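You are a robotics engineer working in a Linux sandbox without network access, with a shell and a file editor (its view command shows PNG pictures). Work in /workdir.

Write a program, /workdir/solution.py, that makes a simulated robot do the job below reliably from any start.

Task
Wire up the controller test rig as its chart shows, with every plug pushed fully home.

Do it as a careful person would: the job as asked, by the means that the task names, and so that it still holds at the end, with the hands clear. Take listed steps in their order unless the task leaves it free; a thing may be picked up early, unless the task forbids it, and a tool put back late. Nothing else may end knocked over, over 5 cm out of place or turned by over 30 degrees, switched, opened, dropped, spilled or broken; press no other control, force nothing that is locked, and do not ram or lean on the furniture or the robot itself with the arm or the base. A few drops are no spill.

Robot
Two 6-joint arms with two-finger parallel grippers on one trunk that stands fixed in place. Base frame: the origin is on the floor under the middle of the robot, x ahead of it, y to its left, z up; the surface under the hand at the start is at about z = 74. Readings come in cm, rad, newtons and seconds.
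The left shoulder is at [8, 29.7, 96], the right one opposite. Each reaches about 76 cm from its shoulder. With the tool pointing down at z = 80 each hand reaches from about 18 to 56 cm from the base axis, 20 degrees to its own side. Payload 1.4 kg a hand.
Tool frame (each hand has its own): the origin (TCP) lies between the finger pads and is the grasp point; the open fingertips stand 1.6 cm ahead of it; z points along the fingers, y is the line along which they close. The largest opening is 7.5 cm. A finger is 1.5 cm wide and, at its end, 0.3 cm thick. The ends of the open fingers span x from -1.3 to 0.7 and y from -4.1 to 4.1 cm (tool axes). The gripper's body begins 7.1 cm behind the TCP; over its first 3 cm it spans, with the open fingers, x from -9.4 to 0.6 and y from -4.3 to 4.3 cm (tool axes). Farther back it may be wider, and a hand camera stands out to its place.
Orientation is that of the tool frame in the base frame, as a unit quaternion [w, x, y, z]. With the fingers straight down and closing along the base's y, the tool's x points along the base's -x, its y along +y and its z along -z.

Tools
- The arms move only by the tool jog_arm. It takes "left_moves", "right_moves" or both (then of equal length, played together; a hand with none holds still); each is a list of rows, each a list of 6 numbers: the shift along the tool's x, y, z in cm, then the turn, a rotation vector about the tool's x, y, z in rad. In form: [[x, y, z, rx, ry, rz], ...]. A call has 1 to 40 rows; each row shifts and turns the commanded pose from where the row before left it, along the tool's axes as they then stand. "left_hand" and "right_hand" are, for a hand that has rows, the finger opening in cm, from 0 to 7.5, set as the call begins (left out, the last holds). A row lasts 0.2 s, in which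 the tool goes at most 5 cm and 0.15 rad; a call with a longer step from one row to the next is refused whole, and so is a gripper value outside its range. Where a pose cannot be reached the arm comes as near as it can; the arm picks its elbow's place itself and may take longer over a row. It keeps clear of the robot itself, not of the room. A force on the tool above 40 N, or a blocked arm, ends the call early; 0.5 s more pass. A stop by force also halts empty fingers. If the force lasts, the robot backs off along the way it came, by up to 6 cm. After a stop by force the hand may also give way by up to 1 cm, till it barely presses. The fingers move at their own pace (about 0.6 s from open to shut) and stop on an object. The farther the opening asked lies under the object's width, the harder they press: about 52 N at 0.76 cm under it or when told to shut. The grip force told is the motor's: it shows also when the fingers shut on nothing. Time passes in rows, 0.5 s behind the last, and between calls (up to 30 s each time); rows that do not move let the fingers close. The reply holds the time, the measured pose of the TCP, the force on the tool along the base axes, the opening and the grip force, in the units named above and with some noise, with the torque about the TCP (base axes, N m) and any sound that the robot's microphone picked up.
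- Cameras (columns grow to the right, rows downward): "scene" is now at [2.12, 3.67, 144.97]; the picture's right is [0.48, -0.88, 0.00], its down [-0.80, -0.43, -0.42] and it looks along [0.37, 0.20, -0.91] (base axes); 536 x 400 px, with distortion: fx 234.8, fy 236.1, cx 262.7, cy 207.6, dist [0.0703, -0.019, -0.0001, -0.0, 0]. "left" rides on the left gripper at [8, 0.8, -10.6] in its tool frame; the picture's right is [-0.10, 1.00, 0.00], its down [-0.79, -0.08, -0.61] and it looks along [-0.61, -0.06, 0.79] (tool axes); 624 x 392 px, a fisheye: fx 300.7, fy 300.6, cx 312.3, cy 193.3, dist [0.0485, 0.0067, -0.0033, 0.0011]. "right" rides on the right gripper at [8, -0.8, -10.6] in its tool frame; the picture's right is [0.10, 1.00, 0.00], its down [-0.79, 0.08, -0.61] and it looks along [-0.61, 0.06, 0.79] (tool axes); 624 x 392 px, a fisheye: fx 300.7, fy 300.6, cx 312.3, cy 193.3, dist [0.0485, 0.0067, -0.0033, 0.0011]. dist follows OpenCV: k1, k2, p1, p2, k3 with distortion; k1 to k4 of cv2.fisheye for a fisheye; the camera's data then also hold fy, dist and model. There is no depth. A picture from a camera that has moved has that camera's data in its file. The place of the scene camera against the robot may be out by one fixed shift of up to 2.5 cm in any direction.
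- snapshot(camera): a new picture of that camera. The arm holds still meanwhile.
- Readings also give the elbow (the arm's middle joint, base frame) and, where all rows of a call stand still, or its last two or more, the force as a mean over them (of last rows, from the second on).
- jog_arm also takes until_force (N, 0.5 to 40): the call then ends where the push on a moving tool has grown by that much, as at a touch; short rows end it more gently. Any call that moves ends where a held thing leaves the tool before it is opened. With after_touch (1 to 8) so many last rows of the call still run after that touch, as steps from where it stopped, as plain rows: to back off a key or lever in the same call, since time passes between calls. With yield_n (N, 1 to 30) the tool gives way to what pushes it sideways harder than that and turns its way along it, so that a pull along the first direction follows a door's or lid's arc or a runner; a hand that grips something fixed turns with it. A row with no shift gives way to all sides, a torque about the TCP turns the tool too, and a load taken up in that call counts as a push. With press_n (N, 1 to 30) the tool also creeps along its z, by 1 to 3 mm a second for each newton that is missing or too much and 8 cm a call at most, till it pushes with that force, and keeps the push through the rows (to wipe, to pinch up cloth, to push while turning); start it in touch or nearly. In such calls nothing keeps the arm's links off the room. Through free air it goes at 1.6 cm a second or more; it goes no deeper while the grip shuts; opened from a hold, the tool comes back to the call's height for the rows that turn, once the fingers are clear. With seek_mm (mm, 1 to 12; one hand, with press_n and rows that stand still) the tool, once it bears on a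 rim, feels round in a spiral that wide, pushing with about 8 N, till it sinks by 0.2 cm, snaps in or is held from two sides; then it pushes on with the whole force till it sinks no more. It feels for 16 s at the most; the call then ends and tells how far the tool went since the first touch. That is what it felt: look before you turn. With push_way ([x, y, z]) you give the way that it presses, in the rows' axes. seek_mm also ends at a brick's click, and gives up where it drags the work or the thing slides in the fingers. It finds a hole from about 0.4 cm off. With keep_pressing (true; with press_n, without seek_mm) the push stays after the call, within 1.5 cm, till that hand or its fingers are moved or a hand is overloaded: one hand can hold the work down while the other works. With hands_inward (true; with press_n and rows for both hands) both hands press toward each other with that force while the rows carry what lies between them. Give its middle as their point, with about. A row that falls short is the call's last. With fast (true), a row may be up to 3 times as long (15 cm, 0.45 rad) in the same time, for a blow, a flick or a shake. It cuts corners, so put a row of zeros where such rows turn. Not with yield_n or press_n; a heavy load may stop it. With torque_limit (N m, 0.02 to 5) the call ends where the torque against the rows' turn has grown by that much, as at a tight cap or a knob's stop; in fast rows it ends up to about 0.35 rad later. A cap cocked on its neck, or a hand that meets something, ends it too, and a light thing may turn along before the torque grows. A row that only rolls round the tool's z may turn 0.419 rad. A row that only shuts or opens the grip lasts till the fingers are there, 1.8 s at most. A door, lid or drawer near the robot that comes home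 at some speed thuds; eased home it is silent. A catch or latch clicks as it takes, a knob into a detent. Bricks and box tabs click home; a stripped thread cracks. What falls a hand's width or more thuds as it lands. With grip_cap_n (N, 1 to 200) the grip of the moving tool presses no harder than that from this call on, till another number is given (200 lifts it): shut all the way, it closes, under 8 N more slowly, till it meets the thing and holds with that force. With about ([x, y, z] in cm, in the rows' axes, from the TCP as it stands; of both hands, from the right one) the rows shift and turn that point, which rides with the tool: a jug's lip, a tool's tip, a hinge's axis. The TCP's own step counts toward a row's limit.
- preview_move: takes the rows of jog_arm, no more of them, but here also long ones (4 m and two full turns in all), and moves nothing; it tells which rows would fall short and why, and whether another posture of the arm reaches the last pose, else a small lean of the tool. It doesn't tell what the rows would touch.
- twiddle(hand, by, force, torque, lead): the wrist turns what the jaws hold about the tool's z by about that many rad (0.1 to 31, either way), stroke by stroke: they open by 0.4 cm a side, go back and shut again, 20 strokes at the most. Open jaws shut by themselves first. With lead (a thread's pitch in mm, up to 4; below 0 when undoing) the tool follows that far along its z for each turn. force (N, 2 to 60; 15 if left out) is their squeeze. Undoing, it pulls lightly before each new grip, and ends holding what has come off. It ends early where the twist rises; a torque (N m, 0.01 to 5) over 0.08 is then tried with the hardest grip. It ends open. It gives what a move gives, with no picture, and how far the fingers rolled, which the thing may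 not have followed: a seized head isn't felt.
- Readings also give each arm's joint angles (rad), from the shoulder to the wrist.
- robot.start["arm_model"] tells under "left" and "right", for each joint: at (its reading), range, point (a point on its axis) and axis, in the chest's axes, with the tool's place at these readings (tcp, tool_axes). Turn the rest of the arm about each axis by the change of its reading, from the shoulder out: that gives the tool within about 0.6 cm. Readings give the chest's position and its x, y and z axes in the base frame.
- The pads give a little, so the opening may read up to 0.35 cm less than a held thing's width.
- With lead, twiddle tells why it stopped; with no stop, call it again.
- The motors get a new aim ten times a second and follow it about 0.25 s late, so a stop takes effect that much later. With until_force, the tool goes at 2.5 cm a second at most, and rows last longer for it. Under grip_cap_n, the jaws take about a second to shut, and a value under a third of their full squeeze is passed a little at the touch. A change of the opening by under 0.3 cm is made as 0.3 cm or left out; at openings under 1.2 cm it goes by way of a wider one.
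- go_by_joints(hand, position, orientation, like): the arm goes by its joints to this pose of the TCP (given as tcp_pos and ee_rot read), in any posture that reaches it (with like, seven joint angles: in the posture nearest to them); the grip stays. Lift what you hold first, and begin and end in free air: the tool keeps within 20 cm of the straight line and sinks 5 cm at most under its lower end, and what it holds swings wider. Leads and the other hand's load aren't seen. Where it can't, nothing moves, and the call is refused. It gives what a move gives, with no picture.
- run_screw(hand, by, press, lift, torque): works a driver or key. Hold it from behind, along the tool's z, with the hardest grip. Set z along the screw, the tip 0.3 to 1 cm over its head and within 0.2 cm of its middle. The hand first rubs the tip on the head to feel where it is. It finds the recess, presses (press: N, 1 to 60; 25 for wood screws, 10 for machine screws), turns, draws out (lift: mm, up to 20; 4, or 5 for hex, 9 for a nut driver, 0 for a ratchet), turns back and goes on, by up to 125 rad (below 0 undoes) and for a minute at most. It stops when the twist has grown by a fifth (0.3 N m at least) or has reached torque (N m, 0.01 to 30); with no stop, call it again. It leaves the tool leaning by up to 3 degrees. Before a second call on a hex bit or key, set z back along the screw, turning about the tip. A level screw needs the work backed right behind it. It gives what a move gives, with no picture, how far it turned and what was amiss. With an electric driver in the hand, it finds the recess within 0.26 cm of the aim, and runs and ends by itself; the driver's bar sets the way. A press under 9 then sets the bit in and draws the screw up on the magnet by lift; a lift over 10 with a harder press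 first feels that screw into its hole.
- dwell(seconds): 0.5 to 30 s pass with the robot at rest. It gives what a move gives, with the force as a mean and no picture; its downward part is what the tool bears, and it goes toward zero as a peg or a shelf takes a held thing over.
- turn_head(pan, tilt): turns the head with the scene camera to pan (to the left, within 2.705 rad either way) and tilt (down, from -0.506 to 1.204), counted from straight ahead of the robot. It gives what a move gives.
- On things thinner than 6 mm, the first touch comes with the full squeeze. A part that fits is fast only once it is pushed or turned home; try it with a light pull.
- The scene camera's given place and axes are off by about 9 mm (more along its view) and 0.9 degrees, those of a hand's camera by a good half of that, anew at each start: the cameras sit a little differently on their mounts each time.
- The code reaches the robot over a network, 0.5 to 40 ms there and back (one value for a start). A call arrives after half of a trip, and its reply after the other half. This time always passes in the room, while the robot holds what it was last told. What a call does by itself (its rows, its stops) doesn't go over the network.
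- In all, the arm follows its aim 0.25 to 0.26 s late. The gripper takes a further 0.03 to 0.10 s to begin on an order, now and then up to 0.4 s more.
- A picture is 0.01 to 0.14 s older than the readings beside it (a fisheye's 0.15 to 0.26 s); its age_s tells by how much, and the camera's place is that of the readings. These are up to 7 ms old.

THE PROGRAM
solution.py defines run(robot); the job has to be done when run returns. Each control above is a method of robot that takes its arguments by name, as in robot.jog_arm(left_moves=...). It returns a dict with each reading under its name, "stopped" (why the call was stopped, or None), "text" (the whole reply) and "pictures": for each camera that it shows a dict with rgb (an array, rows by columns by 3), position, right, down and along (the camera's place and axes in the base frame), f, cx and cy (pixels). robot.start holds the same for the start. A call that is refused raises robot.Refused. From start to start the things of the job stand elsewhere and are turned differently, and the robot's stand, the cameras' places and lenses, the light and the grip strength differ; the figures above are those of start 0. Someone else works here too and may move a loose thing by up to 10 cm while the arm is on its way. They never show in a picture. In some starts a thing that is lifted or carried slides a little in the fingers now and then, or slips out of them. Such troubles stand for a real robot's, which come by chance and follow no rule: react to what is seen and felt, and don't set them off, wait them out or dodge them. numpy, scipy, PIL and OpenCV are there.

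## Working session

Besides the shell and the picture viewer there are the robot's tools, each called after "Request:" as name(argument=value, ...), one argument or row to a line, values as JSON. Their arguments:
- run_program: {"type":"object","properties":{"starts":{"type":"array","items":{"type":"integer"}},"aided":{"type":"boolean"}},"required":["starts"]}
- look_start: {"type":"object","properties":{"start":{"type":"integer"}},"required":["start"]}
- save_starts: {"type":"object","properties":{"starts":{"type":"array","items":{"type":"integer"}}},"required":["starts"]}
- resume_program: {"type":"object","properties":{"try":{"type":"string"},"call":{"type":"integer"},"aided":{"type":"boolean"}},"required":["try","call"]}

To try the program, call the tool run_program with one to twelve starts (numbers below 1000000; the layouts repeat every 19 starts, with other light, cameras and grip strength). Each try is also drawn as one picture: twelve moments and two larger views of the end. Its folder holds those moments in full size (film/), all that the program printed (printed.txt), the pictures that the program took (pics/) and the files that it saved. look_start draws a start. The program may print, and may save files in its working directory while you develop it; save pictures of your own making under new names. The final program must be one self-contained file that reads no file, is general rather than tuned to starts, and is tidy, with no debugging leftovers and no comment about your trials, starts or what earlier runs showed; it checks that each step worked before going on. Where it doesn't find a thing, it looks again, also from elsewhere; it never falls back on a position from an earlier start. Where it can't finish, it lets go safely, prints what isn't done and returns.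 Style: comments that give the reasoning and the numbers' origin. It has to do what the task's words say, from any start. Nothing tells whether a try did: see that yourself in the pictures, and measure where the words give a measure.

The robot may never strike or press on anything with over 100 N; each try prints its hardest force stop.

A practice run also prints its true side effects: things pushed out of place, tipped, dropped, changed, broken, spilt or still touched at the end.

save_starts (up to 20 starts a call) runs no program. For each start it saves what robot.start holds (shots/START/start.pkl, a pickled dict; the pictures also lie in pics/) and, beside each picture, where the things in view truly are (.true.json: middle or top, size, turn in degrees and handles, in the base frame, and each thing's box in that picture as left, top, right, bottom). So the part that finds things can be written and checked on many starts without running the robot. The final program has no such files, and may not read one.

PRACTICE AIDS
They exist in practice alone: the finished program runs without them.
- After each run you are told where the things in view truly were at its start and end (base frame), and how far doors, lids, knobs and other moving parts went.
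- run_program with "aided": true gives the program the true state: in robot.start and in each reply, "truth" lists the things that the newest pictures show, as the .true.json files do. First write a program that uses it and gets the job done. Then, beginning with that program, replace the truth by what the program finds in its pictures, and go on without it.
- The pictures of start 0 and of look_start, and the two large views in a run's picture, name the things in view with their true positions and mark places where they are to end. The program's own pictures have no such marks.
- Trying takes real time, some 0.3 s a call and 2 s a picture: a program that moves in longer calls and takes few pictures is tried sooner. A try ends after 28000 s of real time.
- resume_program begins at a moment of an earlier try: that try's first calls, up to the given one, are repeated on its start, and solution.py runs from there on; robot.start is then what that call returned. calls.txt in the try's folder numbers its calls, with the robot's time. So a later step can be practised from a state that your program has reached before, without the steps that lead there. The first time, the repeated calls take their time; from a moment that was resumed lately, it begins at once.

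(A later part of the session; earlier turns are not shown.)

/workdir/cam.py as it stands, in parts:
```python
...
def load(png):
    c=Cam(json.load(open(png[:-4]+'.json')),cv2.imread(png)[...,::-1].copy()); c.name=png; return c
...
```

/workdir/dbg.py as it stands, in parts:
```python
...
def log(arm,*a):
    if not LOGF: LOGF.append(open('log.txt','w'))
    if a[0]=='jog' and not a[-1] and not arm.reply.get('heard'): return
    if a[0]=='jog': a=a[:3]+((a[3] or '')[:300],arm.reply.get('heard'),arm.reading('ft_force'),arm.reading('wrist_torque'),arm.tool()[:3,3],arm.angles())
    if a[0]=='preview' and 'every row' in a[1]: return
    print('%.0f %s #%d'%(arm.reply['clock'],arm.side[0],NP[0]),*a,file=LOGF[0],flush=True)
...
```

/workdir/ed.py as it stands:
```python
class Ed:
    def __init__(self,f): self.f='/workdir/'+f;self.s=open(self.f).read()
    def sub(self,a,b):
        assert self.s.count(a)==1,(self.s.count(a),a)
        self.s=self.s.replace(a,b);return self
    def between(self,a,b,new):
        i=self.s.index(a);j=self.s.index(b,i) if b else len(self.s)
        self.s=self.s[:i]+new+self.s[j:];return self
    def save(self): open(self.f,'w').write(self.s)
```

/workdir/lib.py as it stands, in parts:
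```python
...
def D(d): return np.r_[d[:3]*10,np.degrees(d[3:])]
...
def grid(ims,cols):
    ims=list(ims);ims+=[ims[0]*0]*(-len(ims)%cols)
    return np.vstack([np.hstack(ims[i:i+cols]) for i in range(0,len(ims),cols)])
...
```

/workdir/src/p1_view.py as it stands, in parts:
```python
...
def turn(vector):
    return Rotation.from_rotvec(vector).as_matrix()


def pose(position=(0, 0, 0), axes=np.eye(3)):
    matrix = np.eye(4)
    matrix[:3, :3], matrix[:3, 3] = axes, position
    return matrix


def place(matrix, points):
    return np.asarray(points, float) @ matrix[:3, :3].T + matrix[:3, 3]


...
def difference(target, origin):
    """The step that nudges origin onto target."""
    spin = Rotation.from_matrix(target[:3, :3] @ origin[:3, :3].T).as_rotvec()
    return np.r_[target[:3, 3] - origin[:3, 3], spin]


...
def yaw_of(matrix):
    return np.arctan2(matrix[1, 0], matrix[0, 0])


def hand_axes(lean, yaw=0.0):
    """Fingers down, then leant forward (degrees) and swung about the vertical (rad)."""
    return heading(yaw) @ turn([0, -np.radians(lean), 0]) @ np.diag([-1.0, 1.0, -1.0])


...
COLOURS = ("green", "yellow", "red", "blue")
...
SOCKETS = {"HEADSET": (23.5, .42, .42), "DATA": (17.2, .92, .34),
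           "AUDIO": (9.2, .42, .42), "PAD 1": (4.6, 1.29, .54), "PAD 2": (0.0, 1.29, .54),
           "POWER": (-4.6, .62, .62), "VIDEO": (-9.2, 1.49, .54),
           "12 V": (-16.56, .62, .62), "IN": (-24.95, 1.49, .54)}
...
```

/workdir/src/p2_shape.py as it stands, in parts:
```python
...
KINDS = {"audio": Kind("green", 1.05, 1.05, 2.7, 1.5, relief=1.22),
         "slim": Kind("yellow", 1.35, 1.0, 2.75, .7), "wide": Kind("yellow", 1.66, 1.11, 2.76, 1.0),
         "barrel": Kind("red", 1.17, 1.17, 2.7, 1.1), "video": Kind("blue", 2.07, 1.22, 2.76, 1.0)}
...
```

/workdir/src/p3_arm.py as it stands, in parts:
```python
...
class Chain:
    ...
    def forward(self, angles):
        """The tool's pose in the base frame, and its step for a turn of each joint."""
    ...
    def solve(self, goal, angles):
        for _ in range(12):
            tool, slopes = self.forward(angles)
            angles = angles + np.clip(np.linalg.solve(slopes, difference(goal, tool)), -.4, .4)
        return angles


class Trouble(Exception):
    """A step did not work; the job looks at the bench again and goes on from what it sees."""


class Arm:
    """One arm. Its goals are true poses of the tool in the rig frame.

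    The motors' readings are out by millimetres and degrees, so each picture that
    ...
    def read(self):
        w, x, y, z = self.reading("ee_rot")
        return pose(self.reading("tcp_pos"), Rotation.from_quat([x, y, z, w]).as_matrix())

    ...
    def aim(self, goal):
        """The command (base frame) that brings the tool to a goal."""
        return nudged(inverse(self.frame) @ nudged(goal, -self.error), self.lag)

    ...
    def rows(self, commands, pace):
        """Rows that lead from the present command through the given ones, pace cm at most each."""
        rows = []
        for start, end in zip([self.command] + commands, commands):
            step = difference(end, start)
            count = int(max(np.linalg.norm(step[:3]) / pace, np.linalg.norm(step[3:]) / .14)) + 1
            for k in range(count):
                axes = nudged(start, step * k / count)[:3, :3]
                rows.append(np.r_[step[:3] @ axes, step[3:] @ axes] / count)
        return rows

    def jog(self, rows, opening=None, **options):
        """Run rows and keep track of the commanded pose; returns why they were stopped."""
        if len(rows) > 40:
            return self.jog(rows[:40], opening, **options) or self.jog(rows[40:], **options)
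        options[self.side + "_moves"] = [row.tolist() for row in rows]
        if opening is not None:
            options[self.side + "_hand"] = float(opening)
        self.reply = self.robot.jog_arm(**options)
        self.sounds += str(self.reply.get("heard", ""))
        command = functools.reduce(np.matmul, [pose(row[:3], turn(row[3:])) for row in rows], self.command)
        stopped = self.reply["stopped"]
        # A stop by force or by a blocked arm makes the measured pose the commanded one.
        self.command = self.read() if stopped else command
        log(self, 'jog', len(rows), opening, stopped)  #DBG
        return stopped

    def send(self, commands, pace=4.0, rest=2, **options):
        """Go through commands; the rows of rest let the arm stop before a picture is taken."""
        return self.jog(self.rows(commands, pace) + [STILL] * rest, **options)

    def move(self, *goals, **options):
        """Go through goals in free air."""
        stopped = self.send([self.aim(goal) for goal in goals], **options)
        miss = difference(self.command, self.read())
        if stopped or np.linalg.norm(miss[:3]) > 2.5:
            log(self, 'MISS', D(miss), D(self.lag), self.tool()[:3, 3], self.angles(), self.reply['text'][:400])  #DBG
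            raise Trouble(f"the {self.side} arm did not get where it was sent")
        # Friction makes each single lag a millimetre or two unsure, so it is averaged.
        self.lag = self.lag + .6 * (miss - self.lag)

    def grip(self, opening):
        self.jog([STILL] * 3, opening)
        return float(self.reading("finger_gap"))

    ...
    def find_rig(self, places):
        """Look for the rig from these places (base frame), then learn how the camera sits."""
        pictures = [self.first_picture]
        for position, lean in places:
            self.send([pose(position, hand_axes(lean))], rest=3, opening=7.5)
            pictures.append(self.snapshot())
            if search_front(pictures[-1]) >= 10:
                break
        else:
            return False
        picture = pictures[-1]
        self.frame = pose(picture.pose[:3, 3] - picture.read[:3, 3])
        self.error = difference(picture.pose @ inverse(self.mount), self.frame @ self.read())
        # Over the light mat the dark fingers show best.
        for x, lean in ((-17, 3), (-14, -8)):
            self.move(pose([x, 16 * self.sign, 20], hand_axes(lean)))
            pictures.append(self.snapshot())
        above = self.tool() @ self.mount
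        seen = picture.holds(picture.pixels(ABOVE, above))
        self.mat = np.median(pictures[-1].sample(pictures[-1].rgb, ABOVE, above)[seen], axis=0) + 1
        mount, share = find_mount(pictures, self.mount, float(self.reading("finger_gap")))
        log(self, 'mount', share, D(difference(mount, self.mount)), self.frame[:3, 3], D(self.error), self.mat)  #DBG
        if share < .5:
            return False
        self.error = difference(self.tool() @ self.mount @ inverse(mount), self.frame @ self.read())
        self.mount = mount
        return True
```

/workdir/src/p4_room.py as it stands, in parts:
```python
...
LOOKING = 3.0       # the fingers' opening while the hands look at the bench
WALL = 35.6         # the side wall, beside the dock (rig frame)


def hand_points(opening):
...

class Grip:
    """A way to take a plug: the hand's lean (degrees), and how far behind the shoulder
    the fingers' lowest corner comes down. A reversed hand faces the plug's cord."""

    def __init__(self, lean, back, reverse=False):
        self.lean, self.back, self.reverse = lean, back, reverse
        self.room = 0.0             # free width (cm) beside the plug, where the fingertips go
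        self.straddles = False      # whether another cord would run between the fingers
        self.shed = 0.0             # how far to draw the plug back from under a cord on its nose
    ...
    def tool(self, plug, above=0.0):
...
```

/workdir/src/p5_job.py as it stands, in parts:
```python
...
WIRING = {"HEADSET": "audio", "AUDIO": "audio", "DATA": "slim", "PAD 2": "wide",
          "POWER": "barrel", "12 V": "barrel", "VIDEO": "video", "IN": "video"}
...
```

Request:
run_program(
  starts=[0],
)

```text
start 0: the program ran to its end; ended at 441 s after 217 calls; force stops 0; side effects: none; picture: runs/016_start0/film.png
truly, at the start (base frame, cm): green lead middle [26.4, 31.9, 74.2]; green audio plug middle [35.7, 39.6, 74.5], turned -73.0 degrees; green audio plug middle [38.4, 30.9, 74.5], turned -73.0 degrees; yellow lead middle [25.4, 20.8, 74.3]; yellow slim data plug middle [35.7, 26.3, 74.5], turned -83.0 degrees; yellow wide data plug middle [36.6, 17.3, 74.5], turned -87.0 degrees; red lead middle [30.4, 18.5, 74.2]; red barrel plug middle [41.8, 21.7, 74.6], turned -97.0 degrees; red barrel plug middle [40.6, 12.6, 74.6], turned -96.0 degrees; blue lead middle [23.6, -4.8, 74.2]; blue video plug middle [34.5, -0.3, 74.6], turned -91.0 degrees; blue video plug middle [34.4, -9.5, 74.6], turned -91.0 degrees; door lever middle [8.9, 52.2, 102.1], turned to -0.0 degrees (shut 0.0, open 40.0); stick module carton middle [37.0, -28.6, 75.0], turned -90.0 degrees; battery carton middle [46.0, -28.6, 74.9], turned -90.0 degrees; spares box left side middle [29.0, -37.2, 74.1], turned to 0.0 degrees (shut 90.0, open 0.0)
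truly, at the end (base frame, cm): green lead middle [26.4, 31.9, 74.2]; green audio plug middle [35.7, 39.6, 74.5], turned -73.0 degrees; green audio plug middle [38.4, 30.9, 74.5], turned -73.0 degrees; yellow lead middle [25.4, 20.8, 74.3]; yellow slim data plug middle [35.7, 26.3, 74.5], turned -83.0 degrees; yellow wide data plug middle [36.6, 17.3, 74.5], turned -87.0 degrees; red lead middle [30.4, 18.5, 74.2]; red barrel plug middle [41.8, 21.7, 74.6], turned -97.0 degrees; red barrel plug middle [40.6, 12.6, 74.6], turned -96.0 degrees; blue lead middle [23.6, -4.8, 74.2]; blue video plug middle [34.5, -0.3, 74.6], turned -91.0 degrees; blue video plug middle [34.4, -9.5, 74.6], turned -91.0 degrees; stick module carton middle [37.0, -28.6, 75.0], turned -90.0 degrees; battery carton middle [46.0, -28.6, 74.9], turned -90.0 degrees; spares box left side middle [29.0, -37.2, 74.1], turned to 0.0 degrees (shut 90.0, open 0.0); spares box left back ear middle [37.3, -37.2, 74.1], turned to 0.0 degrees (shut 90.0, open 0.0)
truly, parts that move: door lever turns from 0 (shut) to 40 (open) degrees: -0 at the start, -0 to -0 on the way, -0 at the end; spares box left side turns from 90 (shut) to 0 (open) degrees: 0 at the start, 0 to 0 on the way, 0 at the end; spares box left back ear turns from 90 (shut) to 0 (open) degrees: 0 at the start, 0 to 0 on the way, 0 at the end; spares box left lid wing turns from 90 (shut) to 0 (open) degrees: 0 at the start, 0 to 0 on the way, 0 at the end; spares box left front ear turns from 90 (shut) to 0 (open) degrees: -0 at the start, -0 to -0 on the way, -0 at the end

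 [0.55 0.55 0.55 0.55 0.55 0.55 0.55 0.55]]
right -10 none mean [-0.94  1.57 -0.54] sd [1.31 0.9  1.01] dsd [0.86 0.93 0.89] t 0.9
right -10 rot6 mean [-0.73  0.11 -1.76] sd [0.53 0.65 0.67] dsd [0.67 0.61 0.7 ] t 2.1
right -10 rot10 mean [ 1.    0.62 -0.01] sd [0.81 0.47 1.06] dsd [0.85 0.36 1.  ] t 2.9
right -10 rot4 mean [0.64 1.7  0.52] sd [0.92 0.87 1.17] dsd [1.02 0.84 1.15] t 1.7
right -10 rot12 mean [1.97 2.26 0.3 ] sd [0.8  0.82 1.19] dsd [0.64 0.7  1.13] t 3.3
still [[ 1.55  1.55  1.55  1.45  1.45  1.45  1.45  1.45]
 [ 1.07  0.97  0.97  1.02  1.02  1.02  1.02  0.92]
 [-1.2  -1.2  -1.2  -1.2  -1.2  -1.2  -1.2  -1.1 ]]
clock: 436.8
left_tcp_pos: [32.78, 28.13, 97.13]
left_ee_rot: [0.172, 0.002, 0.985, -0.004]
left_ft_force: [0.7, -0.2, -0.4]
left_wrist_torque: [0.0, -0.01, -0.01]
left_finger_gap: 1.96
left_grip_force: 0.1
left_joint angles: [0.068, -0.168, 0.0, 2.009, 0.955, 1.583, 0.059]
left_elbow: [3.61, 30.2, 122.01]
right_tcp_pos: [39.18, -5.15, 98.49]
right_ee_rot: [0.046, -0.005, 0.999, 0.002]
right_ft_force: [-3.2, -2.2, -2.0]
right_wrist_torque: [0.01, -0.05, 0.03]
right_finger_gap: 2.04
right_grip_force: 0.1
right_joint angles: [0.602, 0.691, 0.0, 0.859, 1.515, 1.62, 0.59]
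right_elbow: [21.48, -19.32, 116.31]
right hand out of reach, approached as far as the arm can: row 7 (row 7: joint 4 at its end (1 is at the shoulder); short by 2.0 cm and 0.035 rad)
right joints allow a turn about the tool's z of: [1.396, -0.175]
chest position: [-0.0, 0.02, 96.0]
chest axes: [[1.0, 0.0, 0.0], [0.0, 1.0, 0.0], [0.0, 0.0, 1.0]]
head pan, tilt: [0.499, 1.134] ['stopped', 'text', 'clock', 'left_tcp_pos', 'left_ee_rot', 'left_ft_force', 'left_wrist_torque', 'left_finger_gap', 'left_grip_force', 'left_joint angles', 'left_elbow', 'right_tcp_pos', 'right_ee_rot', 'right_ft_force', 'right_wrist_torque', 'right_finger_gap', 'right_grip_force', 'right_joint angles', 'right_elbow', 'right hand out of reach, approached as far as the arm can', "right joints allow a turn about the tool's z of", 'chest position', 'chest axes', 'head pan, tilt', 'pictures'] [ 8.2  51.5   5.1  -0.23  5.27 -0.57]
clock: 439.3
left_tcp_pos: [32.78, 28.12, 97.13]
left_ee_rot: [0.172, 0.003, 0.985, -0.005]
left_ft_force: [-1.0, -0.1, -0.7]
left_mean force: [-0.32, 0.56, -0.35]
left_wrist_torque: [0.01, -0.02, -0.02]
left_finger_gap: 1.96
left_grip_force: 0.0
left_joint angles: [0.068, -0.168, 0.0, 2.009, 0.955, [10.5  53.4  10.2   0.35  3.18  0.64]
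[ 0.8  -3.3  -1.3  -0.8   1.09 -1.42]
```

```bash
cd /workdir && grep -E "mean " runs/016_start0/printed.txt | head -20
```

```text
left 14.5 none mean [-0.95 -1.48  0.15] sd [1.48 0.9  0.97] dsd [1.65 0.83 0.84] t 0.9
left 14.5 rot6 mean [-0.76 -0.89 -0.95] sd [1.06 0.9  0.91] dsd [0.74 0.73 0.85] t 2.1
left 14.5 rot10 mean [ 0.97 -0.91  0.63] sd [0.99 0.34 0.81] dsd [0.99 0.31 0.73] t 2.9
left 14.5 rot4 mean [-0.29  1.15 -0.16] sd [0.95 1.14 0.7 ] dsd [0.47 0.37 0.47] t 1.7
left 14.5 rot12 mean [1.16 0.87 0.41] sd [0.85 0.78 0.6 ] dsd [0.88 0.97 0.67] t 3.3
left 36 none mean [ 1.63  0.9  -0.64] sd [1.56 0.8  1.04] dsd [1.49 0.53 0.9 ] t 0.9
left 36 rot6 mean [ 2.41  0.38 -0.81] sd [0.76 0.54 0.74] dsd [0.95 0.62 0.9 ] t 2.1
left 36 rot10 mean [3.75 0.47 0.05] sd [0.56 0.52 0.73] dsd [0.62 0.39 0.64] t 2.9
left 36 rot4 mean [ 2.95  1.63 -0.12] sd [0.74 0.54 0.84] dsd [0.81 0.4  0.92] t 1.7
left 36 rot12 mean [5.31 2.12 0.52] sd [0.74 0.39 0.63] dsd [0.56 0.42 0.68] t 3.3
right -10 none mean [-0.94  1.57 -0.54] sd [1.31 0.9  1.01] dsd [0.86 0.93 0.89] t 0.9
right -10 rot6 mean [-0.73  0.11 -1.76] sd [0.53 0.65 0.67] dsd [0.67 0.61 0.7 ] t 2.1
right -10 rot10 mean [ 1.    0.62 -0.01] sd [0.81 0.47 1.06] dsd [0.85 0.36 1.  ] t 2.9
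right -10 rot4 mean [0.64 1.7  0.52] sd [0.92 0.87 1.17] dsd [1.02 0.84 1.15] t 1.7
right -10 rot12 mean [1.97 2.26 0.3 ] sd [0.8  0.82 1.19] dsd [0.64 0.7  1.13] t 3.3
left_mean force: [-0.32, 0.56, -0.35]
```

```bash
cd /workdir && cp -r src src_015 && python - <<'EOF'
from ed import Ed
e=Ed('src/p3_arm.py')
e.sub('''        return angles


class Trouble''','''        return angles

    def allows(self, goal, angles):
        """Whether the joints reach this pose with 0.06 rad to spare."""
        angles = self.solve(goal, angles)
        return (abs(difference(goal, self.forward(angles)[0])).max() < .01
                and np.all(abs(angles - self.range.mean(1)) < np.ptp(self.range, axis=1) / 2 - .06))


class Trouble''')
e.sub('''        stopped = self.reply["stopped"]
        # A stop by force or by a blocked arm makes the measured pose the commanded one.
''','''        stopped = self.reply["stopped"] or ("out of reach" if "out of reach" in self.reply["text"] else None)
        # A call that ends early makes the measured pose the commanded one.
''')
e.between('''    def move(self''','''    def grip(self''','''    def settling(self, goal, point):
        """Commands that rock the tool less and less about a point of it (tool frame), and end at the goal.

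        This works every joint loose from its friction, so the tool comes to rest within
        0.6 mm of its aim; without it, small corrections do nothing and then overshoot.
        """
        command = self.aim(goal)
        centre = place(command, point)
        spins = [turn([0, angle, angle]) for angle in np.repeat([.04, -.028, .018, -.01, .004], 2)]
        return [pose(centre - spin @ centre, spin) @ command for spin in spins] + [command]

    def move(self, *goals, about=None, **options):
        """Go through goals in free air; with about, settle that point exactly on the last."""
        commands = [self.aim(goal) for goal in goals] + ([] if about is None else self.settling(goals[-1], about))
        stopped = self.send(commands, **options)
        miss = difference(self.command, self.read())
        if stopped or np.linalg.norm(miss[:3]) > 2.5:
            log(self, 'MISS', D(miss), D(self.lag), self.tool()[:3, 3], self.angles())  #DBG
            self.command = self.read()
            raise Trouble(f"the {self.side} arm did not get where it was sent")
        # Friction makes each single lag a millimetre or two unsure, so it is averaged.
        self.lag = self.lag + .6 * (miss - self.lag)

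    def allows(self, goal):
        return self.chain.allows(self.aim(goal), self.angles())

    def perch(self, x, y, lean):
        """A pose high over the mat. The wrist's pitch runs out up there, so it may lie lower and nearer."""
        goals = [pose([x - .3 * k, y + self.sign * k, 20 - .45 * k], hand_axes(lean + .5 * k)) for k in range(16)]
        return next(filter(self.allows, goals), goals[-1])

''')
e.sub('''            self.move(pose([x, 16 * self.sign, 20], hand_axes(lean)))
''','''            self.move(self.perch(x, 16 * self.sign, lean))
''')
e.sub('''            count = int(max(np.linalg.norm(step[:3]) / pace, np.linalg.norm(step[3:]) / .14)) + 1
''','''            count = int(max(np.linalg.norm(step[:3]) / pace, np.linalg.norm(step[3:]) / .14)) + 1
''')
e.save()

e=Ed('src/p4_room.py')
e.sub('''class Grip:''','''def cord_curve(first, second):
    """How a lead's cord lies between two plug poses: it leaves each along its axis, in a U."""
    t = np.linspace(0, 1, 50)[:, None]
    handles = np.arange(3, 26.0)[:, None, None]
    start, end = (place(where, [-3.8, 0, 0])[:2] for where in (first, second))
    curves = ((1 - t) ** 2 * ((1 + 2 * t) * start - 3 * t * handles * first[:2, 0])
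              + t ** 2 * ((3 - 2 * t) * end - 3 * (1 - t) * handles * second[:2, 0]))
    lengths = np.linalg.norm(np.diff(curves, axis=1), axis=2).sum(1)
    return np.vstack([np.linspace(first[:2, 3], start, 4), curves[abs(lengths - CORD).argmin()]])


def covered(kind, where, curve):
    """How likely (0..1) a cord that is expected on this curve spoils the grip on a plug at this pose.

    A finger needs about 1.2 cm beside the plug, and a cord lies up to 1.5 cm off its curve.
    """
    body = place(where, [[-.5, 0, 0], [-1.5, 0, 0], [-2.5, 0, 0]])[:, None, :2]
    room = np.linalg.norm(body - curve, axis=2).min() - kind.width / 2
    return np.clip((3 - room) / 2.2, 0, 1) ** 2


class Grip:''')
e.sub('''WALL = 35.6         # the side wall, beside the dock (rig frame)
''','''WALL = 35.6         # the side wall, beside the dock (rig frame)
CORD = 34.0         # each cord's length between its strain reliefs
''')
e.save()
EOF
cat > t6.py <<'EOF'
from lib import *
# compare the predicted cords with what the surveys showed
ims=[]
for run in ('015_start0','015_start5'):
    f=open('runs/%s/tops.pkl'%run,'rb');T=[]
    try:
        while 1:T.append(pickle.load(f))
    except EOFError: pass
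    top=cv2.imread('runs/%s/tops.png'%run)[...,::-1]
    for i in (1,2,4,7,8,10) if run[-1]=='0' else (3,6,8):
        t=T[i];im=np.ascontiguousarray(top[i//3*306:i//3*306+306,i%3*666:i%3*666+666])
        for c in COLOURS:
            ends=[pose([0,SOCKETS[s][0],0]) for s in t['home'] if KINDS[WIRING[s]].colour==c]+[p for n,p,_ in t['plugs'] if KINDS[n].colour==c]
            if len(ends)==2:
                q=cord_curve(*ends);cv2.polylines(im,[(np.c_[38-q[:,1],3-q[:,0]]*9).round().astype(np.int32)],False,(0,255,255),1)
        ims.append(im)
save('v/a.png',grid(ims,3))
EOF
python t6.py
```

```text
(no output)
```

View /workdir/v/a.png

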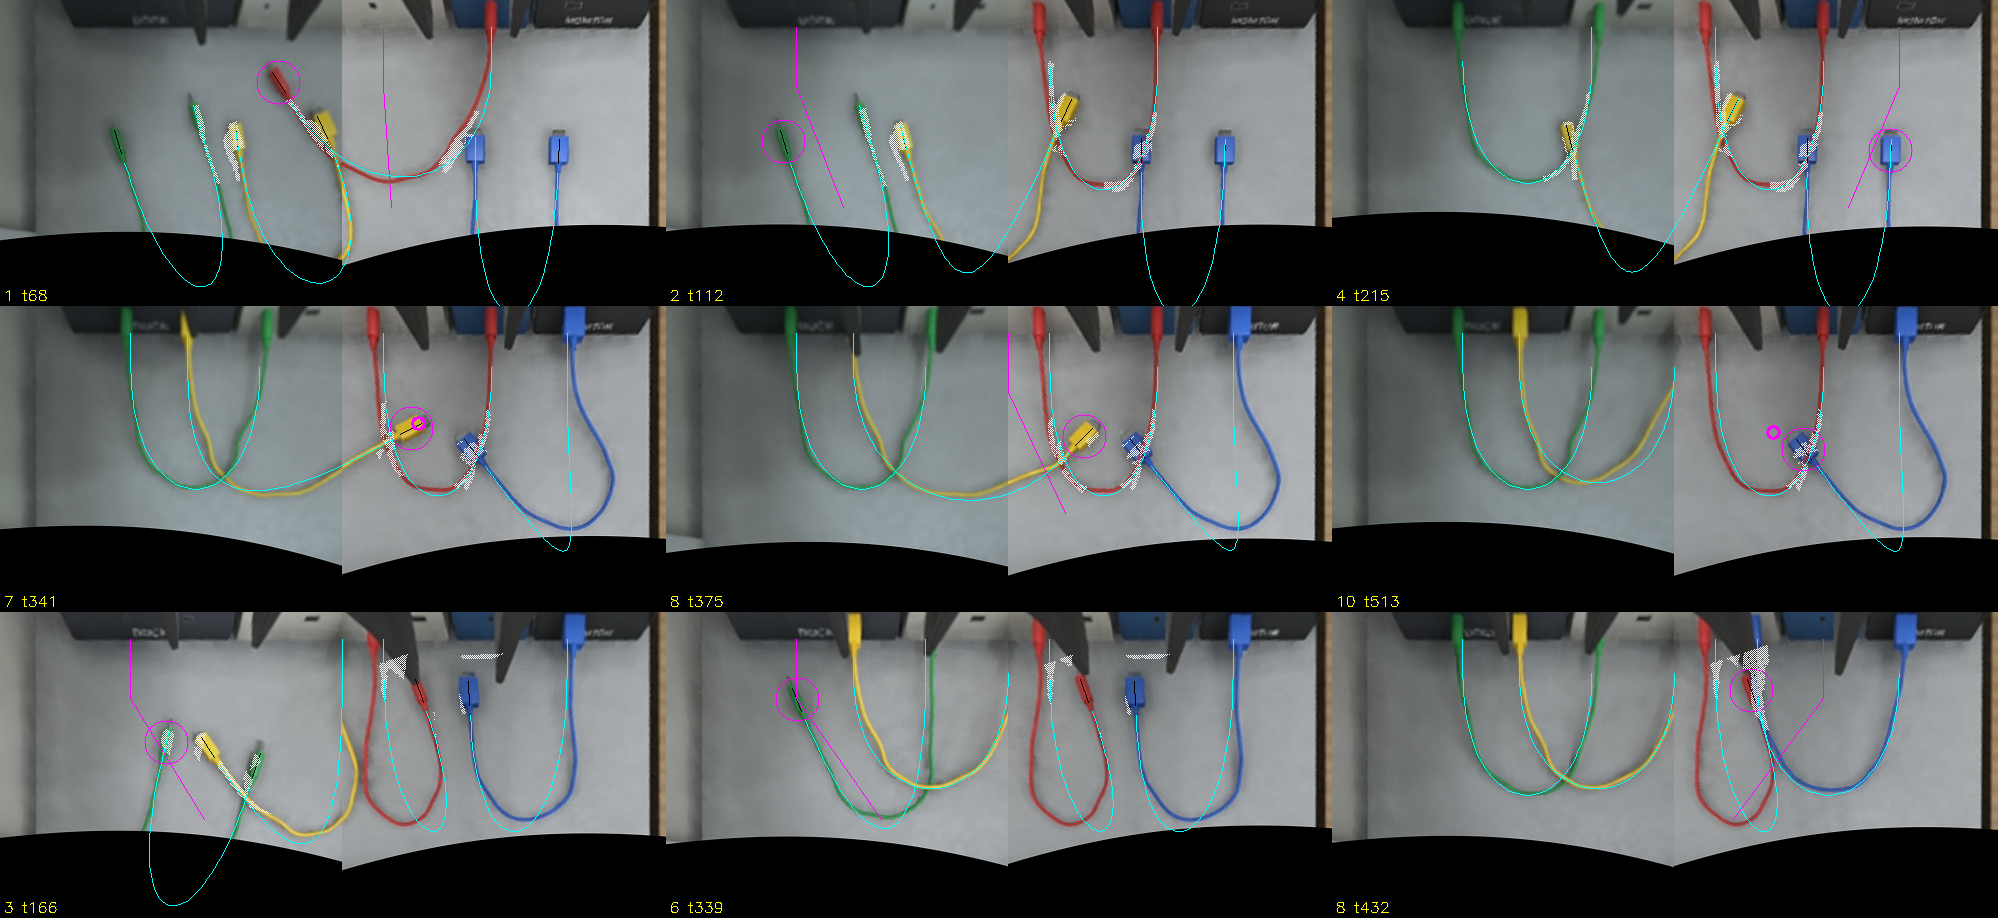

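```bash
cd /workdir && python - <<'EOF'
from ed import Ed
e=Ed('src/p4_room.py')
e.between('def cord_curve','def covered','''def cord_curve(first, second):
    """How a lead lies between two plug poses, as points on the mat.

    The cord is stiff: it leaves each plug along its axis and bends evenly into a U.
    Its direction is taken as a cubic along its length; two terms are free to make the ends meet.
    """
    left, right = sorted((first, second), key=lambda where: -where[1, 3])
    start, end = (place(where, [-3.8, 0, 0])[:2] @ [1, 1j] for where in (left, right))
    s = (np.arange(50) + .5) / 50
    even = (1 - s) * (yaw_of(left) - np.pi) + s * yaw_of(right)
    bends = np.array([s * (1 - s), s * (1 - s) * (1 - 2 * s)])
    terms = np.zeros(2)
    for _ in range(8):
        steps = CORD / 50 * np.exp(1j * (even + terms @ bends))
        miss, slopes = start + steps.sum() - end, 1j * bends @ steps
        terms -= np.clip(np.linalg.lstsq([slopes.real, slopes.imag], [miss.real, miss.imag], 1e-3)[0], -3, 3)
    cord = start + np.cumsum(steps)
    return np.vstack([place(where, np.outer([0, -1.3, -2.6, -3.8], [1, 0, 0]))[:, :2] for where in (left, right)]
                     + [np.c_[cord.real, cord.imag]])


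''')
e.save()
EOF
sed -i 's/q=cord_curve(\*ends)/q=cord_curve(*ends)[8:]/' t6.py; python t6.py
```

```text
(no output)
```

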